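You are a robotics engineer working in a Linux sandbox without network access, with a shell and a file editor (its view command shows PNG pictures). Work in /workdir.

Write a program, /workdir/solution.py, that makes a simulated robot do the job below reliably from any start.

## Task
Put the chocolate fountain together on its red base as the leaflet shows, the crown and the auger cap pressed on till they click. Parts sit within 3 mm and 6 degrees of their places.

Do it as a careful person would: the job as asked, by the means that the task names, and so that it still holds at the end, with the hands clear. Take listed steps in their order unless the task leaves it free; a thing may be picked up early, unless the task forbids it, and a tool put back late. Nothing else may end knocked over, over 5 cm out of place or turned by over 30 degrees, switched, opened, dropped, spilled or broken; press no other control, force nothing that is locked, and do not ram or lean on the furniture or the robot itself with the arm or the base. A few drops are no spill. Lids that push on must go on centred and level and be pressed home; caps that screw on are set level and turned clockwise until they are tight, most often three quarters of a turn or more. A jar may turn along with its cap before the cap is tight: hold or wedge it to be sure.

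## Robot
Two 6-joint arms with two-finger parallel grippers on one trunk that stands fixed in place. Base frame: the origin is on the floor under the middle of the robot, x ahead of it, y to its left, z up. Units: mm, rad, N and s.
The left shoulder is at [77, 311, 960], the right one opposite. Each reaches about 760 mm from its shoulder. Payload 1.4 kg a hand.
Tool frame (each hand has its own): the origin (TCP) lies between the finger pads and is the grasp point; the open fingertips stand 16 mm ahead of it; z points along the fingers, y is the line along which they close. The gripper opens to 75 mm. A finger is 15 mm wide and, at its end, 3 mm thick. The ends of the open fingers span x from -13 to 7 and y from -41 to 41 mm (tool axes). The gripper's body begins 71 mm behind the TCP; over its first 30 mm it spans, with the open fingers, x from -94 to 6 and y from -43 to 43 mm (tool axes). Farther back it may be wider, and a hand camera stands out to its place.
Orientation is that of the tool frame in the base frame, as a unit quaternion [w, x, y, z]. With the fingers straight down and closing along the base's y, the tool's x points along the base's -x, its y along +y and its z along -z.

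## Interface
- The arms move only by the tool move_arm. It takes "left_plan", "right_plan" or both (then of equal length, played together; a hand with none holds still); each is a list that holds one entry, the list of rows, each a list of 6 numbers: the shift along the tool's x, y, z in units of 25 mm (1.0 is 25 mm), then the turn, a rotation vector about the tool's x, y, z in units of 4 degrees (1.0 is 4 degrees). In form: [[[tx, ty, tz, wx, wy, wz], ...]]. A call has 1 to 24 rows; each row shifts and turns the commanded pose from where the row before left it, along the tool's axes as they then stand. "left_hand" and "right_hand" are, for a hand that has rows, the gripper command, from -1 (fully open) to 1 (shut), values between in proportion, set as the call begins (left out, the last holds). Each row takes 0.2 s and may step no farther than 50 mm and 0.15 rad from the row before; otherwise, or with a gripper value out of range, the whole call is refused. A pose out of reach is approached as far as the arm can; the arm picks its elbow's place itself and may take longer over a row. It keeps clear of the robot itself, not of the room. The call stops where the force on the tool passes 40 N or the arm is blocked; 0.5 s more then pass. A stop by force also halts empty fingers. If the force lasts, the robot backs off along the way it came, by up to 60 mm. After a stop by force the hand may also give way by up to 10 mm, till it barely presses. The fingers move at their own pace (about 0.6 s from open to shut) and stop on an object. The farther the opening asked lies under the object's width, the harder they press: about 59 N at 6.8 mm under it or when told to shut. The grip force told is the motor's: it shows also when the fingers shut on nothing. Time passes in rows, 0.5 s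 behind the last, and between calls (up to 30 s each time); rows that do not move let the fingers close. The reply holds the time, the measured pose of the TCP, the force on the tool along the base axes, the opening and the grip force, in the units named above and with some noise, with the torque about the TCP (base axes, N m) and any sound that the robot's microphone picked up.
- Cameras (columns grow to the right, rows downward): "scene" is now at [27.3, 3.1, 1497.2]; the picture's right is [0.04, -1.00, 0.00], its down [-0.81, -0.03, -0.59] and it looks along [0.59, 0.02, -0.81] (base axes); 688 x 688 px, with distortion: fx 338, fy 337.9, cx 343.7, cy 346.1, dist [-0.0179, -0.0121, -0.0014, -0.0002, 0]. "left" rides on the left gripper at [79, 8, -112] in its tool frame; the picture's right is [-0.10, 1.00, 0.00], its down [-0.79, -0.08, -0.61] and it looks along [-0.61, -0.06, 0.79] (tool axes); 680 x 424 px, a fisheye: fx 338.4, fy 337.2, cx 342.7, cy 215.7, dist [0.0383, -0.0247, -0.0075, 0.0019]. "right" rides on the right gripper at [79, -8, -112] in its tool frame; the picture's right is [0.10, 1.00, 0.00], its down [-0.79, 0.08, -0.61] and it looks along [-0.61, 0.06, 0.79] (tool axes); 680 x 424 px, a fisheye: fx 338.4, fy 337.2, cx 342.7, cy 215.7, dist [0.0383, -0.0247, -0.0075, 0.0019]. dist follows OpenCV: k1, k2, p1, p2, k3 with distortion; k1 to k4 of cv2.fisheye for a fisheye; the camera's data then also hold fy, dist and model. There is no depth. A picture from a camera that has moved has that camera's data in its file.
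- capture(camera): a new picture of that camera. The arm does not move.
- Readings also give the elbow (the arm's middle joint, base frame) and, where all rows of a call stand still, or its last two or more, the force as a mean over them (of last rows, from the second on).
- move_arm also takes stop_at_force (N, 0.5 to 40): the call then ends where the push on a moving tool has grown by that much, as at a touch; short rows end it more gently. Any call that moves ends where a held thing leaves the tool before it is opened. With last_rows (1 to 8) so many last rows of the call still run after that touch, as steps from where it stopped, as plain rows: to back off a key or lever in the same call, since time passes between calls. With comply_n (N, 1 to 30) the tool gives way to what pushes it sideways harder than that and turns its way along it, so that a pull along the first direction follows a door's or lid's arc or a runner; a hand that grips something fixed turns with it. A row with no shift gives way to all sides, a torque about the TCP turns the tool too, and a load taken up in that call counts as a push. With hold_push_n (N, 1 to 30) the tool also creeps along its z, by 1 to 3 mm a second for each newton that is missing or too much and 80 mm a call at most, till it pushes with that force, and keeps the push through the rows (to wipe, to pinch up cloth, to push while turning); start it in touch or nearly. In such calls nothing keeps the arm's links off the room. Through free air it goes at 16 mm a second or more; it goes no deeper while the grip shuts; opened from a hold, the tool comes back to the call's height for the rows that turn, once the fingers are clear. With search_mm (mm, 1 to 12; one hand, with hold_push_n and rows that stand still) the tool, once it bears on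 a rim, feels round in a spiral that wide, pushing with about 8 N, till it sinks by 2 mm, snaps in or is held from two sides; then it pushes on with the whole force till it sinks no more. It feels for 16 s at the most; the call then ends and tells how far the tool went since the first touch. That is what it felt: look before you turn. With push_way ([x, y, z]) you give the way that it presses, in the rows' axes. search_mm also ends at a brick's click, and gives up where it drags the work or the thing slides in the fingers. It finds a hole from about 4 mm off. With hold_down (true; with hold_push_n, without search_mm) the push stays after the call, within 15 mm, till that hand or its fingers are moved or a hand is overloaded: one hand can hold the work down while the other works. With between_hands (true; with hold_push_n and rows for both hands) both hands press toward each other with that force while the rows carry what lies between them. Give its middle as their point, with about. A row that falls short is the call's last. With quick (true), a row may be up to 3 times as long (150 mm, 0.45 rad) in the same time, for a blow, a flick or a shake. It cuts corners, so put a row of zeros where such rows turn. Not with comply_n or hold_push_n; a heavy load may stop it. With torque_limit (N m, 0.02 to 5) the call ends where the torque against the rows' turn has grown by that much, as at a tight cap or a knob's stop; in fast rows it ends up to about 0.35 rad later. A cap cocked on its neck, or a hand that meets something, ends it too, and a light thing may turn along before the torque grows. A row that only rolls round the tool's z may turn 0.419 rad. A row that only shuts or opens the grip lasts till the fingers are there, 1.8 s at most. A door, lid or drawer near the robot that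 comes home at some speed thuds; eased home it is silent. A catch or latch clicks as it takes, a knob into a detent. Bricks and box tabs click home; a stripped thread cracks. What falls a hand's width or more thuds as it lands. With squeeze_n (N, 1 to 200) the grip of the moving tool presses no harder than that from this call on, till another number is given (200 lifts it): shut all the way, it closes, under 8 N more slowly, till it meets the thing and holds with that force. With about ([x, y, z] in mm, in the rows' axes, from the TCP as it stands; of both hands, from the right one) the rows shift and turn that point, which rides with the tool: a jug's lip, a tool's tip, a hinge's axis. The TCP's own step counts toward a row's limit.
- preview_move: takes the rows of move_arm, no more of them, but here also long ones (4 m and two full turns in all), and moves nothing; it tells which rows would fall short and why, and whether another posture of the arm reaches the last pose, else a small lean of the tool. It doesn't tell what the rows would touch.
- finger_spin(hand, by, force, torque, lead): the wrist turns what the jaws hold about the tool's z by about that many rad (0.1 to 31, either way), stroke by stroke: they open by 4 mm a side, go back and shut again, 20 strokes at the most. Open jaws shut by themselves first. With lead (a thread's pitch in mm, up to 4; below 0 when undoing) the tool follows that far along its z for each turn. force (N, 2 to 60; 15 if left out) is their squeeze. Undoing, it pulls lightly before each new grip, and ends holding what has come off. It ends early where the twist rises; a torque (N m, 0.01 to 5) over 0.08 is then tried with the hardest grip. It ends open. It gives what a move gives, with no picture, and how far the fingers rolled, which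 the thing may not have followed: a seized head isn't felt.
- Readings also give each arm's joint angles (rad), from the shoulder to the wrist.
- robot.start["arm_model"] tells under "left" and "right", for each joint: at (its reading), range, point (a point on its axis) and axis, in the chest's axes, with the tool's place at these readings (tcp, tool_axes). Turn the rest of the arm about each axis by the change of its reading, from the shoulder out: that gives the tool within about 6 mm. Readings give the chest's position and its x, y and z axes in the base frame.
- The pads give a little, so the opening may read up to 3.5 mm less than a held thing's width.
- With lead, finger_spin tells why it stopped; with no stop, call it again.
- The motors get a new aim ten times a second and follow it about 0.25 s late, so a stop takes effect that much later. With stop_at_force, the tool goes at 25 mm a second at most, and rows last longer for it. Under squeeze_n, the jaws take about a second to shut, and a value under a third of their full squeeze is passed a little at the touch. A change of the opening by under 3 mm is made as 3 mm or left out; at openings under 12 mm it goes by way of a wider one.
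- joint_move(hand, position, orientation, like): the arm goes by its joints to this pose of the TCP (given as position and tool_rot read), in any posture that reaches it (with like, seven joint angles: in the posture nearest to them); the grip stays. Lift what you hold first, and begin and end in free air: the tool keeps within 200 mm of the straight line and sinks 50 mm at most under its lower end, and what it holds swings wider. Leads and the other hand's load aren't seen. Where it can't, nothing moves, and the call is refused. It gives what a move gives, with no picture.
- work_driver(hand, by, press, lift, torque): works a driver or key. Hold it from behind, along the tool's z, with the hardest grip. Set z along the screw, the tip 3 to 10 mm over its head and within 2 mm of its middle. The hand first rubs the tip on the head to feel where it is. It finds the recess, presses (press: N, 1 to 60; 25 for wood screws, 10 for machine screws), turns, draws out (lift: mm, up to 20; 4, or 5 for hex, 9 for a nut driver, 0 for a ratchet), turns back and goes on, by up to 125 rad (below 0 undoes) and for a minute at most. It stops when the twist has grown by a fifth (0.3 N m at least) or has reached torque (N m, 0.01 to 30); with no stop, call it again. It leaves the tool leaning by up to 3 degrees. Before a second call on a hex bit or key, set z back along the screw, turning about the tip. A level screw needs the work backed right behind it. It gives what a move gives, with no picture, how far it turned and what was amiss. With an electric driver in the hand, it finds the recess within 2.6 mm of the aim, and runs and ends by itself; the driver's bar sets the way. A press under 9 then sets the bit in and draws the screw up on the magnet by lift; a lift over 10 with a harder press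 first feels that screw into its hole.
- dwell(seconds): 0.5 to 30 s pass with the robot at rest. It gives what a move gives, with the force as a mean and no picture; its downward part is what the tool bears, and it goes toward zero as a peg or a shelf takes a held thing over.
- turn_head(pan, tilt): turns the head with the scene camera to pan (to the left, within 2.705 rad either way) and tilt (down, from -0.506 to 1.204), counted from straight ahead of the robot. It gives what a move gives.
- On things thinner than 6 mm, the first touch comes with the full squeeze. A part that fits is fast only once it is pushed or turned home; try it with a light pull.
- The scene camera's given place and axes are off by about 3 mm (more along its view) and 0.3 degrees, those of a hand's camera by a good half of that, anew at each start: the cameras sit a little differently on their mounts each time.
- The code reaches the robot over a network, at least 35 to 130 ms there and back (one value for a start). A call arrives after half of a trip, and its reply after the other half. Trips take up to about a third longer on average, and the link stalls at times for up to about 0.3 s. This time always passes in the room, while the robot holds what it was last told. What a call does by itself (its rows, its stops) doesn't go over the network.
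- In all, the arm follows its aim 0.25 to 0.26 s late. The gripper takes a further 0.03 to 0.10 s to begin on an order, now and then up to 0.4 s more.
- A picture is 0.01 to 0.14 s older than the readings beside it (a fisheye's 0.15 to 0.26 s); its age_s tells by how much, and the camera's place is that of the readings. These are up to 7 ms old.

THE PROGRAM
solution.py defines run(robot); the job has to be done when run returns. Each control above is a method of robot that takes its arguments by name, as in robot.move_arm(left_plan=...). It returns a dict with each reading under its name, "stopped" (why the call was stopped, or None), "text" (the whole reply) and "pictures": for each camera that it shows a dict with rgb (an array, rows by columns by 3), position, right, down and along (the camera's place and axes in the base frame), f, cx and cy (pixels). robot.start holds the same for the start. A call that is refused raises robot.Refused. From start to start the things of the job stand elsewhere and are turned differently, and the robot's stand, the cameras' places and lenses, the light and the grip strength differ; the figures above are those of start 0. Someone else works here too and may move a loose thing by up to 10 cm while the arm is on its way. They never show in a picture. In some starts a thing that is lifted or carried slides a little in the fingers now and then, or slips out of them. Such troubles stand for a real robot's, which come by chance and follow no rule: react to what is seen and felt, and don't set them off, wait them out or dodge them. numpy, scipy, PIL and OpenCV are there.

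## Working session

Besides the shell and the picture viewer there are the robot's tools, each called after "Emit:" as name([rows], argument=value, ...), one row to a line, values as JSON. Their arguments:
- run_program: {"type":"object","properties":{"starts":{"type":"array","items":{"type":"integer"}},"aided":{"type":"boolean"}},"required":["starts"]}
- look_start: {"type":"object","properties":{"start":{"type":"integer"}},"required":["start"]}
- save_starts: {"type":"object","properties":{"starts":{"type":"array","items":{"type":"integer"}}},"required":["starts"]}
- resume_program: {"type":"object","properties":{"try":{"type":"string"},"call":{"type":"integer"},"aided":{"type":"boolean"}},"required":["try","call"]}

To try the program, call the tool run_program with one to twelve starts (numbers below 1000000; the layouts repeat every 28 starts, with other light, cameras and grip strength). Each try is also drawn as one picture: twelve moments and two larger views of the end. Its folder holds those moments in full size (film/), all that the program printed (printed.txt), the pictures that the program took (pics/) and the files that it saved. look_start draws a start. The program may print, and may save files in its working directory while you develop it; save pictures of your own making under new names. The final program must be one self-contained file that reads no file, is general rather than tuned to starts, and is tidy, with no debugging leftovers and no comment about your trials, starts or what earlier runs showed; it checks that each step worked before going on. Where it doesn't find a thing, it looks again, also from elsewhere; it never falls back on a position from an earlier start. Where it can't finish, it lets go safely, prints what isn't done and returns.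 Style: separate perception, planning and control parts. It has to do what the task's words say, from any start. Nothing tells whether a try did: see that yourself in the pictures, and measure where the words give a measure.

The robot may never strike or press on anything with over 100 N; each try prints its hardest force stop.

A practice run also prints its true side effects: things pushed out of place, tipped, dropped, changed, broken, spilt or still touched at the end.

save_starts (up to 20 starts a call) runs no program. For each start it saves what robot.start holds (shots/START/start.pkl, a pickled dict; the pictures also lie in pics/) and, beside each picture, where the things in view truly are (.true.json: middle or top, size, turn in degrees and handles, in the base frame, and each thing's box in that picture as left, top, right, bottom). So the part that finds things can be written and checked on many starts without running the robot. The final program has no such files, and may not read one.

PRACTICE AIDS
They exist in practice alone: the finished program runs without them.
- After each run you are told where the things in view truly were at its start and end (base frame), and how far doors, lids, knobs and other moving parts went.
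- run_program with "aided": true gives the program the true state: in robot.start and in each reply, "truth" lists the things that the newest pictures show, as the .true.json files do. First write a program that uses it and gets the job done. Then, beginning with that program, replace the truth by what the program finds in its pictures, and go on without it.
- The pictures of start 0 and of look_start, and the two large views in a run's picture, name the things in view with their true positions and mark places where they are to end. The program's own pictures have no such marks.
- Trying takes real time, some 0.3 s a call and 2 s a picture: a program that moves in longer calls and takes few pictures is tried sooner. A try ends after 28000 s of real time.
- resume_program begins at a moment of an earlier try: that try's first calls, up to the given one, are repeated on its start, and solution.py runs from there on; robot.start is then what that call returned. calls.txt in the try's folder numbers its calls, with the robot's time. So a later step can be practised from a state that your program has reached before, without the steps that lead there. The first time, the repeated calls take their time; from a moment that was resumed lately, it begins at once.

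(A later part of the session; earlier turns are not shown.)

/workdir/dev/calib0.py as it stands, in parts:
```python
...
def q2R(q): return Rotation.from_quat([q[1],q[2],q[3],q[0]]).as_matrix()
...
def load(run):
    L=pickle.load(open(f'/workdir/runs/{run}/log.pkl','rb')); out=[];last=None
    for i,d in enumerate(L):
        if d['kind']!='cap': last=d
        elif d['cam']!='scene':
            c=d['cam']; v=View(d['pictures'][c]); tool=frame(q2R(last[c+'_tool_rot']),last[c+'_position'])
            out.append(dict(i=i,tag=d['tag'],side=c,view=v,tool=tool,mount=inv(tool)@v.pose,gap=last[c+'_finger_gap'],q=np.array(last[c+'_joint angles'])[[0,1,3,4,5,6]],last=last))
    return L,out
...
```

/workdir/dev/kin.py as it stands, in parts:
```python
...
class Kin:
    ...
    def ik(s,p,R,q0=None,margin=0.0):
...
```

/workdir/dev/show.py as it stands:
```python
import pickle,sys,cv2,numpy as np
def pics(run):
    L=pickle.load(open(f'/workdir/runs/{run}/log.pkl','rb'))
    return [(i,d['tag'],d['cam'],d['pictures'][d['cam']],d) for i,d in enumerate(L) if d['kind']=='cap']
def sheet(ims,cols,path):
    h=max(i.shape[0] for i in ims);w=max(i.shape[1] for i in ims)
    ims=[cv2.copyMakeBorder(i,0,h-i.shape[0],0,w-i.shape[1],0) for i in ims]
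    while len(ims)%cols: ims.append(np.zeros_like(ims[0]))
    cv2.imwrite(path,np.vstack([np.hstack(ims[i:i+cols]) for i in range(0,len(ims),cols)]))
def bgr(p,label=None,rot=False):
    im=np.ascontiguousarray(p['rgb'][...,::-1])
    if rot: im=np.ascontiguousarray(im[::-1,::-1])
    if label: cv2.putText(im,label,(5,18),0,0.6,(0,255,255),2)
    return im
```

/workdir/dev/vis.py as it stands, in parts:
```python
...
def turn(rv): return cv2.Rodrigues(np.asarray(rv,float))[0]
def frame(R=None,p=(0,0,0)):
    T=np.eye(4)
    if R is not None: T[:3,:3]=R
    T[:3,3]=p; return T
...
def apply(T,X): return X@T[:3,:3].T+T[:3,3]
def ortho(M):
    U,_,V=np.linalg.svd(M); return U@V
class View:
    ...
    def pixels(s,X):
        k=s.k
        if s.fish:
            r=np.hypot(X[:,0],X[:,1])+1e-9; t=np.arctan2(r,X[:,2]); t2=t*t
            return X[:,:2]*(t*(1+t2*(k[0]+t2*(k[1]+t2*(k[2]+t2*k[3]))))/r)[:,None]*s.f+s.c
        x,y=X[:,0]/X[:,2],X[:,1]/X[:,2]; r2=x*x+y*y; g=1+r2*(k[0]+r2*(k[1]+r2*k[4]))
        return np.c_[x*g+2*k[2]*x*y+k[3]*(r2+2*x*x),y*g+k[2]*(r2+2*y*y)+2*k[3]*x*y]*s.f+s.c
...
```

```bash
cd /workdir
cd dev; python3 - <<'E'
from kin import *
np.set_printoptions(suppress=True,linewidth=200,precision=2)
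I=[0,1,3,4,5,6]
for run in ('006_start0','006_start13'):
  L=pickle.load(open(f'../runs/{run}/log.pkl','rb'))
  for side in('left','right'):
    K=Kin(L[0]['arm_model'][side]); prev=None; E=[];D=[];F=[]
    for d in L:
        if d['kind']=='move' and d['side']==side:
            q=np.array(d[side+'_joint angles'])[I]
            qc,e=K.ik(d['cp'],d['cR'],q); qm,e=K.ik(np.array(d[side+'_position']),Rot.from_quat(np.roll(d[side+'_tool_rot'],-1)).as_matrix(),q)
            if prev is not None: E.append(np.degrees(qc-qm));D.append(np.degrees(qc-prev))
            prev=qc
    E=np.array(E);D=np.array(D)
    print(run,side)
    for nm,lo,hi in(('big+',3,999),('small+',.4,3),('small-',-3,-.4),('big-',-999,-3)):
        print('  ',nm,[f'{E[m,j].mean():.2f}±{E[m,j].std():.2f}' if m.any() else '-' for j in range(6) for m in[(D[:,j]>lo)&(D[:,j]<hi)]])
L=pickle.load(open('../runs/005_start0/log.pkl','rb'));K=Kin(L[0]['arm_model']['right']);side='right';q0=None
for d in L[69:]:
    if d['kind']=='move':
        q=np.array(d[side+'_joint angles'])[I]; qc,e=K.ik(d['cp'],d['cR'],q)
        if q0 is None:q0=qc
        print(np.round((qc-q0)*1000).astype(int),np.round((q-q0)*1000).astype(int),(np.array(d['right_position'])-[500,-100,930]))
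E
```

```text
006_start0 left
   big+ ['0.30±0.11', '0.35±0.25', '0.29±0.35', '0.27±0.29', '0.36±0.24', '0.29±0.20']
   small+ ['0.27±0.20', '-0.03±0.19', '0.28±0.36', '0.06±0.13', '0.40±0.13', '0.38±0.15']
   small- ['-0.04±0.13', '-0.29±0.35', '-0.02±0.15', '-0.09±0.28', '0.15±0.14', '-0.10±0.11']
   big- ['-0.10±0.08', '-0.20±0.34', '-0.24±0.26', '-0.13±0.34', '-0.13±0.15', '-0.12±0.19']
006_start0 right
   big+ ['0.25±0.13', '0.43±0.19', '0.19±0.35', '0.18±0.24', '0.24±0.17', '0.39±0.25']
   small+ ['0.22±0.08', '0.27±0.15', '0.33±0.15', '0.07±0.18', '0.13±0.18', '0.39±0.14']
   small- ['-0.19±0.05', '-0.11±0.30', '-0.23±0.18', '-0.11±0.31', '-0.28±0.15', '-0.05±0.16']
   big- ['-0.23±0.16', '-0.20±0.22', '-0.37±0.44', '-0.33±0.26', '-0.23±0.20', '-0.13±0.19']
006_start13 left
   big+ ['0.17±0.21', '0.48±0.20', '0.13±0.26', '0.30±0.31', '0.17±0.15', '0.36±0.24']
   small+ ['0.15±0.21', '0.29±0.21', '0.08±0.17', '0.06±0.22', '0.21±0.14', '0.38±0.20']
   small- ['-0.21±0.16', '-0.07±0.19', '-0.48±0.21', '-', '-0.16±0.12', '-0.00±0.16']
   big- ['-0.25±0.19', '-0.19±0.23', '-0.62±0.32', '-0.36±0.20', '-0.31±0.22', '-0.26±0.17']
006_start13 right
   big+ ['0.27±0.11', '0.46±0.28', '0.23±0.37', '0.45±0.43', '0.43±0.15', '0.39±0.22']
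   small+ ['0.21±0.12', '0.39±0.27', '0.12±0.12', '0.31±0.10', '0.03±0.12', '0.19±0.10']
   small- ['-0.21±0.21', '-0.33±0.16', '-0.37±0.20', '0.04±0.27', '0.04±0.31', '-0.07±0.08']
   big- ['-0.20±0.24', '-0.28±0.34', '-0.55±0.47', '-0.13±0.33', '-0.32±0.27', '-0.32±0.29']
[0 0 0 0 0 0] [ 2 -8  0  7 -2 -4] [-1.3 -0.1  2.5]
[-1  2 -3  1 -1 -1] [ 0 -4  0  7 -2 -4] [-1.  -0.5  1.1]
[-1  5 -6  2 -1 -1] [ 0 -1 -3  7 -2 -4] [ 0.1 -0.2  1.3]
[-2  7 -9  2 -2 -2] [ 0 -2 -3  7 -2 -4] [0.  0.  1.5]
[ -3   9 -13   3  -2  -2] [ 0  3 -9  7 -2 -4] [1.3 0.2 1.9]
[ -4  11 -16   4  -3  -3] [-2  1 -9  7 -2 -4] [ 1.5 -0.2  2.1]
[ -4  14 -19   5  -3  -3] [ -2   6 -14   7  -2  -4] [ 2.7 -0.2  1.9]
[ -5  16 -22   6  -4  -4] [ -2  12 -21   7  -2  -4] [3.9 0.8 2. ]
[ -6  18 -25   7  -4  -4] [ -3  12 -21   7  -2  -4] [4.4 0.  1.8]
[ -5  16 -22   6  -4  -4] [ -2  12 -21   7  -2  -4] [4.2 0.3 1.8]
[ -4  14 -19   5  -3  -3] [ -2  12 -19   7  -2  -4] [4.  0.8 1.8]
[ -4  12 -16   4  -3  -3] [ -2  12 -19   7  -2  -4] [4.  0.8 1.7]
[ -3   9 -13   3  -2  -2] [  0  10 -17   7  -2  -4] [3.2 0.9 1.5]
[ -2   7 -10   3  -2  -2] [  0  10 -17   7  -2  -4] [3.2 1.  1.4]
[-1  5 -6  2 -1 -1] [ -2  10 -14   7  -2  -4] [2.4 0.5 0.5]
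[-1  2 -3  1 -1 -1] [  2   8 -10   7   0  -4] [ 1.3  1.1 -0.2]
[0 0 0 0 0 0] [ 0  5 -5  7 -2 -4] [ 0.1  0.1 -0.8]
[ 2  1 -2  0  1  1] [ 2  5 -5  7  0 -4] [ 0.   0.3 -0.9]
[ 3  2 -3  1  2  2] [ 0  5 -5  7 -2 -4] [ 0.   0.2 -0.8]
[ 5  3 -4  1  3  3] [ 4  5 -5  7  0 -2] [-0.5  1.  -0.7]
[ 6  4 -6  2  4  5] [ 5  5 -5  7  2 -2] [-0.7  2.2 -1. ]
[ 8  5 -7  2  6  6] [ 5  5 -5  7  2 -2] [-0.6  2.2 -1. ]
[10  6 -9  2  7  7] [ 7  5 -5  7  2 -1] [-0.8  2.8 -0.6]
[ 11   7 -10   3   8   8] [11  5 -7  7  5  1] [-0.9  3.6  0.1]
[ 13   8 -11   3   9   9] [11  5 -7  7  5  1] [-1.   4.  -0.1]
[ 11   7 -10   3   8   8] [11  5 -7  7  5  1] [-0.9  4.   0. ]
[10  6 -9  2  7  7] [11  5 -7  7  4  1] [-0.9  3.9  0. ]
[ 8  5 -7  2  6  6] [ 9  5 -7  7  4  1] [-0.7  3.5  0. ]
[ 6  4 -6  2  5  5] [ 9  5 -7  7  4  1] [-0.7  3.4  0.1]
[ 5  3 -4  1  3  3] [ 7  5 -7  7  4  1] [-0.4  2.9  0.3]
[ 3  2 -3  1  2  2] [ 7  5 -7  7  4  1] [-0.2  2.5  0.2]
[ 2  1 -2  0  1  1] [ 5  5 -7  7  4 -1] [-0.2  2.1  0.1]
[0 0 0 0 0 0] [ 4  5 -7  7  4 -1] [0.  1.5 0. ]
[ 0  1  2 -3  0  0] [ 7  5 -5  5  4  1] [-0.8  2.6 -0.3]
[ 0  2  3 -5  0  0] [ 5  5 -2  3  4 -1] [-0.6  1.4 -1.3]
[ 0  3  5 -8  0  0] [ 4  5  0  2  4 -1] [-1.   1.3 -2.1]
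[  0   3   7 -10   0   0] [ 4  5  0  0  4 -1] [-0.5  1.2 -1.8]
[  0   4   9 -13   0   0] [ 5  5  2  0  4 -1] [-0.8  1.4 -2.1]
[  0   5  11 -16   0   0] [ 4  5  5 -5  4 -1] [-1.2  1.1 -3.3]
[  0   6  12 -18   0   0] [ 4  5  7 -9  2 -1] [-0.6  1.2 -2.9]
[  0   7  14 -21   0   0] [ 4  5  7 -9  4 -1] [-0.7  1.5 -3.2]
[  0   6  12 -18   0   0] [ 4  5  7 -9  4 -1] [-0.8  1.4 -3.2]
[  0   5  11 -16   0   0] [ 4  5  7 -9  4 -1] [-0.7  1.3 -3.1]
[  0   4   9 -13   0   0] [ 4  5  7 -9  4 -1] [-0.8  1.3 -3.2]
[  0   3   7 -10   0   0] [ 4  5  7 -7  4 -1] [-0.7  1.2 -3.1]
[ 0  3  5 -8  0  0] [ 4  5  7 -7  4 -1] [-0.9  1.2 -3.1]
[ 0  2  4 -5  0  0] [ 4  5  7 -7  4 -1] [-0.8  1.2 -3.1]
[ 0  1  2 -3  0  0] [ 4  5  4 -2  4 -1] [-0.9  1.1 -2.4]
[0 0 0 0 0 0] [ 4  5  4 -2  4 -1] [-0.9  1.3 -2.5]
```

```bash
cd /workdir/dev; python3 - <<'E'
from calib0 import *
np.set_printoptions(suppress=True,linewidth=200,precision=3)
for s in (0,5,13):
    st=pickle.load(open(f'../shots/{s}/start.pkl','rb'))
    for c in('left','right'):
        m=st['arm_model'][c]; tool=frame(ortho(np.array(m['tool_axes']).T),np.array(m['tcp'])+[0,0,960])
        M=inv(tool)@View(st['pictures'][c]).pose; print(s,c,M[:3,3],M[:3,0],M[:3,2],st['pictures'][c]['cx'],st['pictures'][c]['cy'])
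L,O=load('005_start0'); O={o['i']:o for o in O}
ims=[]
for i,x0 in((7,100),(68,140)):
    o=O[i];v=o['view'];im=(255*(v.rgb[::-1,::-1,::-1]/255.)**0.5).astype(np.uint8); k=3
    im=cv2.resize(im,None,fx=k,fy=k,interpolation=cv2.INTER_CUBIC); g=o['gap']/2
    for sg in(1,-1):
        for P,col in(([(7,0,16),(7,3,16),(-13,0,16)],(0,0,255)),([(7,0,z) for z in(0,-10,-20,-30,-40,-50,-60,-71)],(0,255,0)),([(7,20,z) for z in(-30,-40,-50,-60)],(255,255,0))):
            P=np.array(P,float);P[:,1]=sg*(P[:,1]+g)
            for u in v.pixels(apply(inv(o['mount']),P)): cv2.circle(im,tuple(np.round((np.array([679,423])-u+.5)*k-.5).astype(int)),2,col,-1)
    ims.append(im[:285*k,x0*k:(x0+(480 if i==7 else 400))*k])
cv2.imwrite('a.png',ims[0])
im=cv2.imread('../runs/005_start0/pics/'+sorted(f for f in __import__('os').listdir('../runs/005_start0/pics') if f.endswith('scene.png'))[-1])
cv2.imwrite('b.png',cv2.resize((255*(im[200:460,180:520]/255.)**0.6).astype(np.uint8),None,fx=3,fy=3,interpolation=cv2.INTER_CUBIC))
E
```

```text
0 left [  78.854    7.332 -112.532] [-0.098  0.995  0.   ] [-0.609 -0.06   0.791] 342.7 215.7
0 right [  78.45    -7.247 -112.831] [0.097 0.995 0.   ] [-0.609  0.059  0.791] 342.7 215.7
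5 left [  79.24     7.58  -112.545] [-0.098  0.995  0.   ] [-0.609 -0.06   0.791] 342.7 215.7
5 right [  78.592   -7.543 -112.667] [0.097 0.995 0.   ] [-0.609  0.059  0.791] 342.7 215.7
13 left [  78.807    8.068 -112.313] [-0.098  0.995 -0.001] [-0.608 -0.059  0.791] 342.7 215.7
13 right [  79.421   -7.907 -112.977] [ 0.097  0.995 -0.001] [-0.609  0.061  0.791] 342.7 215.7
```

View /workdir/dev/a.png

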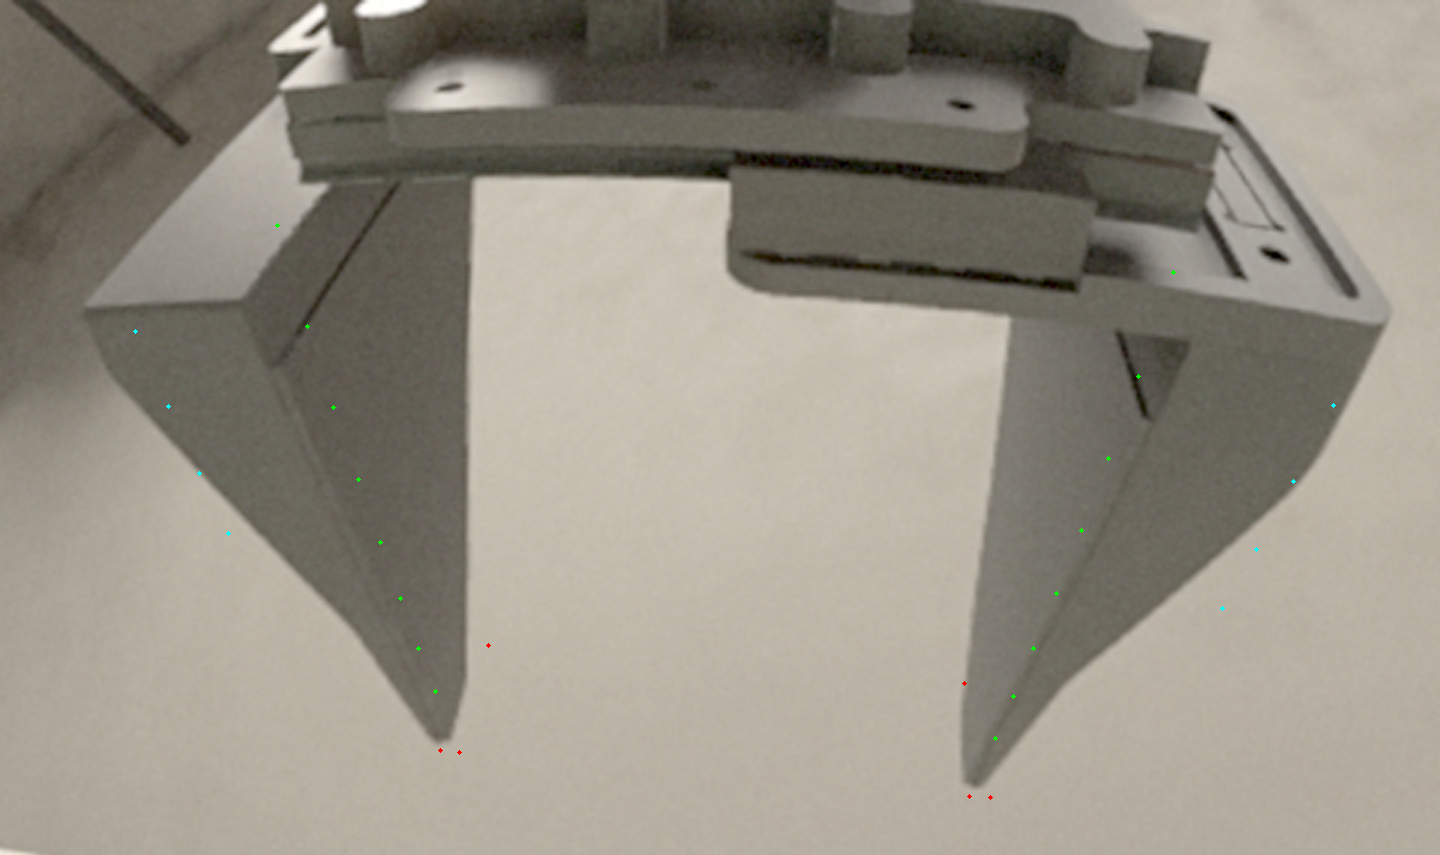

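View /workdir/dev/b.png

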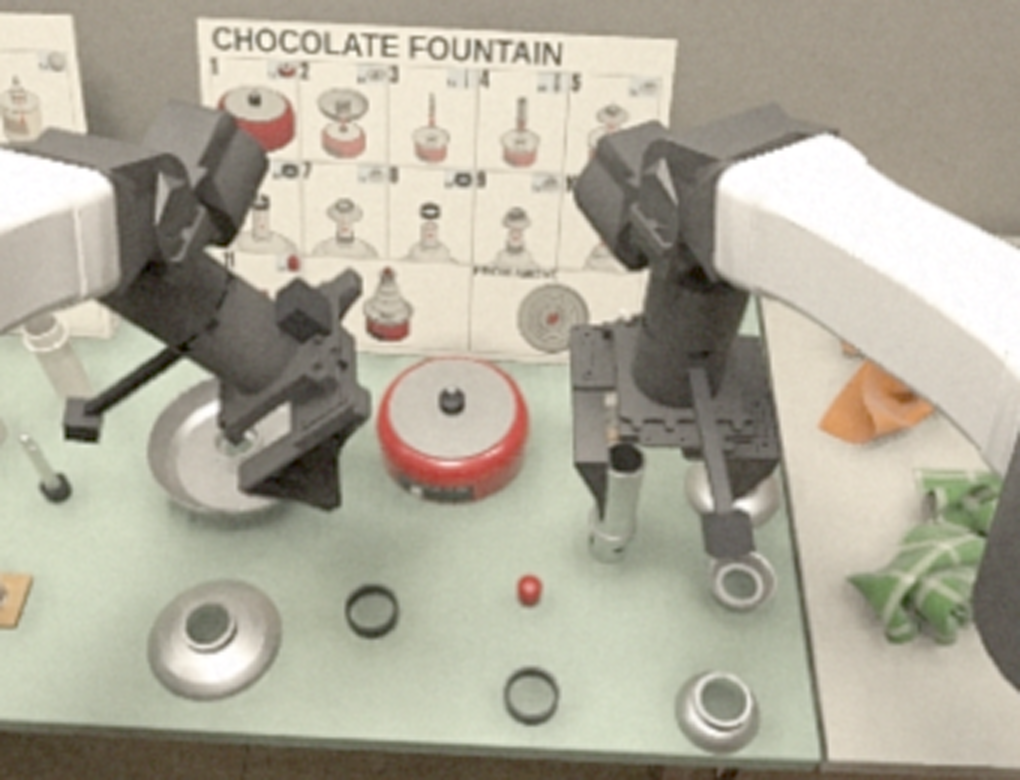

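```bash
cd /workdir/dev; python3 - <<'E'
from calib0 import *
L,O=load('005_start0'); O={o['i']:o for o in O}
cams=pickle.load(open('bundle0.pkl','rb'))[0]
# rectify the view of the right gripper onto the plane of its nearer finger's inner face
err=frame(turn(np.radians([0.2,-3.2,0.5])),[0,0,0]); ims=[]
for i in (59,62):
    o=O[i]; cam=cams[59]; l=o['last']; tool=frame(err[:3,:3]@q2R(l['right_tool_rot']),np.array(l['right_position'])+([0,3,0] if i==59 else[-4,3,7]))
    for y in (39,):
        xs,zs=np.meshgrid(np.arange(-110,30,.25),np.arange(-110,30,.25)); P=np.c_[xs.ravel(),np.full(xs.size,y),zs.ravel()]
        uv=o['view'].pixels(apply(inv(cam)@tool,P)).reshape(*xs.shape,2).astype(np.float32)
        im=cv2.remap((255*(o['view'].rgb[...,::-1]/255.)**0.5).astype(np.uint8),uv,None,cv2.INTER_CUBIC)
        for a in range(-110,30,10):
            for b in range(-110,30,10): cv2.circle(im,((a+110)*4,(b+110)*4),3 if a==b==0 else 1,(0,0,255),-1)
        ims.append(im)
cv2.imwrite('a.png',np.hstack(ims))
E
```

```text
(no output)
```

View /workdir/dev/a.png

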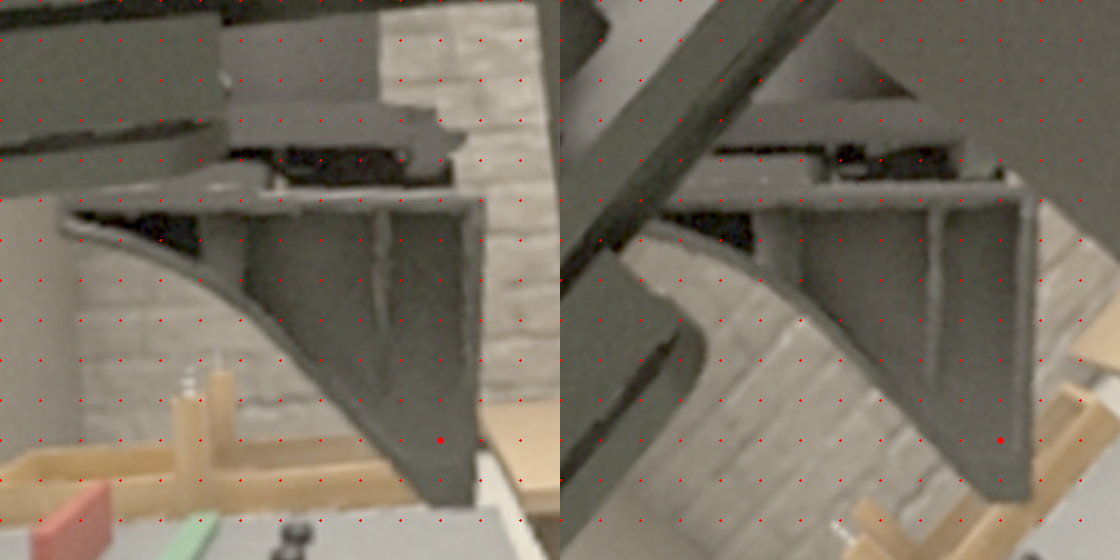

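```bash
cd /workdir; ls; ls dev; wc -l dev/*.py; cat solution.py | head -100
```

```text
dev
pics
runs
shots
solution.py
start0
a.png
b.png
bundle.py
bundle0.pkl
calib0.py
calib1.py
calib2.py
cams0.pkl
cams_006_start0.pkl
cams_006_start13.pkl
e1.py
e2.py
e3.py
errm.py
explore_lib.py
kin.py
m0.png
m1.png
m2.png
m3.png
m4.png
models.py
o0.txt
o13.txt
obs_006_start0.pkl
obs_006_start13.pkl
s0.png
s1.png
s2.png
s3.png
s4.png
show.py
vis.py
z0.png
z4.png
   72 dev/bundle.py
  108 dev/calib0.py
   26 dev/calib1.py
   19 dev/calib2.py
   41 dev/e1.py
   65 dev/e2.py
   33 dev/e3.py
   42 dev/errm.py
   52 dev/explore_lib.py
   35 dev/kin.py
   15 dev/models.py
   14 dev/show.py
   80 dev/vis.py
  602 total
import numpy as np, pickle, time, os
from scipy.spatial.transform import Rotation as Rot
LOG=[]
def q2R(q): return Rot.from_quat([q[1],q[2],q[3],q[0]]).as_matrix()
def tool_R(yaw=0.,tilt=0.):
    "yaw deg about z; tilt>0: fingers lean away from camera side (forward)"
    R0=np.diag([-1.,1,-1])
    return Rot.from_euler('z',yaw,degrees=True).as_matrix()@Rot.from_euler('y',-tilt,degrees=True).as_matrix()@R0
class Arm:
    def __init__(s,robot,side):
        s.r=robot; s.side=side; s.last=robot.start
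        s.p=np.array(robot.start[side+'_position'],float); s.R=q2R(robot.start[side+'_tool_rot'])
    def rows(s,p,R,step=30.,rot=0.12,n=None):
        p=np.array(p,float)
        rv=Rot.from_matrix(s.R.T@R).as_rotvec()
        n=n or max(1,int(np.ceil(max(np.linalg.norm(p-s.p)/step,np.linalg.norm(rv)/rot))))
        out=[];Rc=s.R.copy();d=(p-s.p)/n
        for i in range(n):
            out.append(list(Rc.T@d/25)+list(np.degrees(rv/n)/4))
            Rc=Rc@Rot.from_rotvec(rv/n).as_matrix()
        return out
    def call(s,rows,grip=None,**kw):
        a={s.side+'_plan':[[[float(v) for v in r] for r in rows]]}
        if grip is not None:a[s.side+'_hand']=grip
        t=time.time()
        rep=s.r.move_arm(**a,**kw); s.last=rep
        rec(rep,side=s.side,cp=s.p.copy(),cR=s.R.copy(),kw=kw,wall=time.time()-t,kind='move')
        return rep
    def go(s,p,R=None,grip=None,step=30.,hold=0,**kw):
        R=s.R if R is None else R
        rows=s.rows(p,R,step)+[[0]*6]*hold
        s.p=np.array(p,float); s.R=R
        for i in range(0,len(rows),24): rep=s.call(rows[i:i+24],grip,**kw)
        e=s.mp()-s.p; er=np.degrees(Rot.from_matrix(s.mR()@s.R.T).as_rotvec())
        print(s.side,'t=%.1f'%rep['time'],'cmd',s.p.round(1),'err',e.round(1),er.round(1),'F',rep[s.side+'_force'],'gap',rep[s.side+'_finger_gap'],rep['stopped'] or '')
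        return rep
    def mp(s): return np.array(s.last[s.side+'_position'])
    def mR(s): return q2R(s.last[s.side+'_tool_rot'])
def rec(rep,**kw):
    d={k:v for k,v in rep.items() if k!='pictures'}
    d['pictures']={c:dict(p) for c,p in (rep.get('pictures') or {}).items()}
    d.update(kw); LOG.append(d)
def cap(robot,cam,tag=''):
    t=time.time(); rep=robot.capture(camera=cam); rec(rep,kind='cap',cam=cam,tag=tag,wall=time.time()-t); return rep
def save(): pickle.dump(LOG,open('log.pkl','wb'))
def truth(rep):
    T={}
    for t in rep['truth']:
        n=t['name']
        while n in T: n+='2'
        T[n]=t
    return T
import numpy as np,pickle
from scipy.spatial.transform import Rotation as Rot
def rodr(a,t):
    K=np.array([[0,-a[2],a[1]],[a[2],0,-a[0]],[-a[1],a[0],0]])
    return np.eye(3)+np.sin(t)*K+(1-np.cos(t))*K@K
class Kin:
    def __init__(s,m,chest=(0,0,960.)):
        idx=[0,1,3,4,5,6]
        s.at=np.array(m['at'])[idx]; s.lim=np.array(m['range'])[idx]
        s.pt=np.array(m['point'])[idx]+chest; ax=np.array(m['axis'])[idx]; s.ax=ax/np.linalg.norm(ax,axis=1)[:,None]
        s.tcp=np.array(m['tcp'])+chest
        U,_,V=np.linalg.svd(np.array(m['tool_axes']).T); s.R0=U@V
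    def fk(s,q,jac=False):
        R=np.eye(3);t=np.zeros(3);P=[];A=[]
        for i in range(6):
            P.append(R@s.pt[i]+t);A.append(R@s.ax[i])
            r=rodr(s.ax[i],q[i]-s.at[i]); t=t+R@(s.pt[i]-r@s.pt[i]); R=R@r
        p=R@s.tcp+t
        if not jac: return p,R@s.R0
        P=np.array(P);A=np.array(A)
        return p,R@s.R0,np.vstack([np.cross(A,p-P).T,A.T]),P
    def ik(s,p,R,q0=None,margin=0.0):
        q=(s.at if q0 is None else q0).copy()
        for it in range(60):
            pp,RR,J,_=s.fk(q,True)
            e=np.r_[p-pp,200*Rot.from_matrix(R@RR.T).as_rotvec()]
            if np.linalg.norm(e)<0.05:break
            J=J.copy();J[3:]*=200
            dq=np.linalg.solve(J.T@J+100*np.eye(6),J.T@e)
            dq*=min(1,0.4/np.abs(dq).max())
            q=np.clip(q+dq,s.lim[:,0]+margin,s.lim[:,1]-margin)
        return q,np.linalg.norm(e)
def tool_R(yaw=0.,tilt=0.):
    R0=np.diag([-1.,1,-1])
    return Rot.from_euler('z',yaw,degrees=True).as_matrix()@Rot.from_euler('y',-tilt,degrees=True).as_matrix()@R0
def run(robot):
    try: body(robot)
    finally: save()
def body(robot):
    rec(robot.start,kind='start')
    T=truth(robot.start)
    L=Arm(robot,'left');R=Arm(robot,'right')
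    K={s:Kin(robot.start['arm_model'][s]) for s in('left','right')}
    rng=np.random.default_rng(1)
    b=np.array(T['fountain base']['centre'])
    def go(A,p,Rr):
        rep=A.go(p,Rr,hold=1)
        if 'out of reach' in rep['text']:
```

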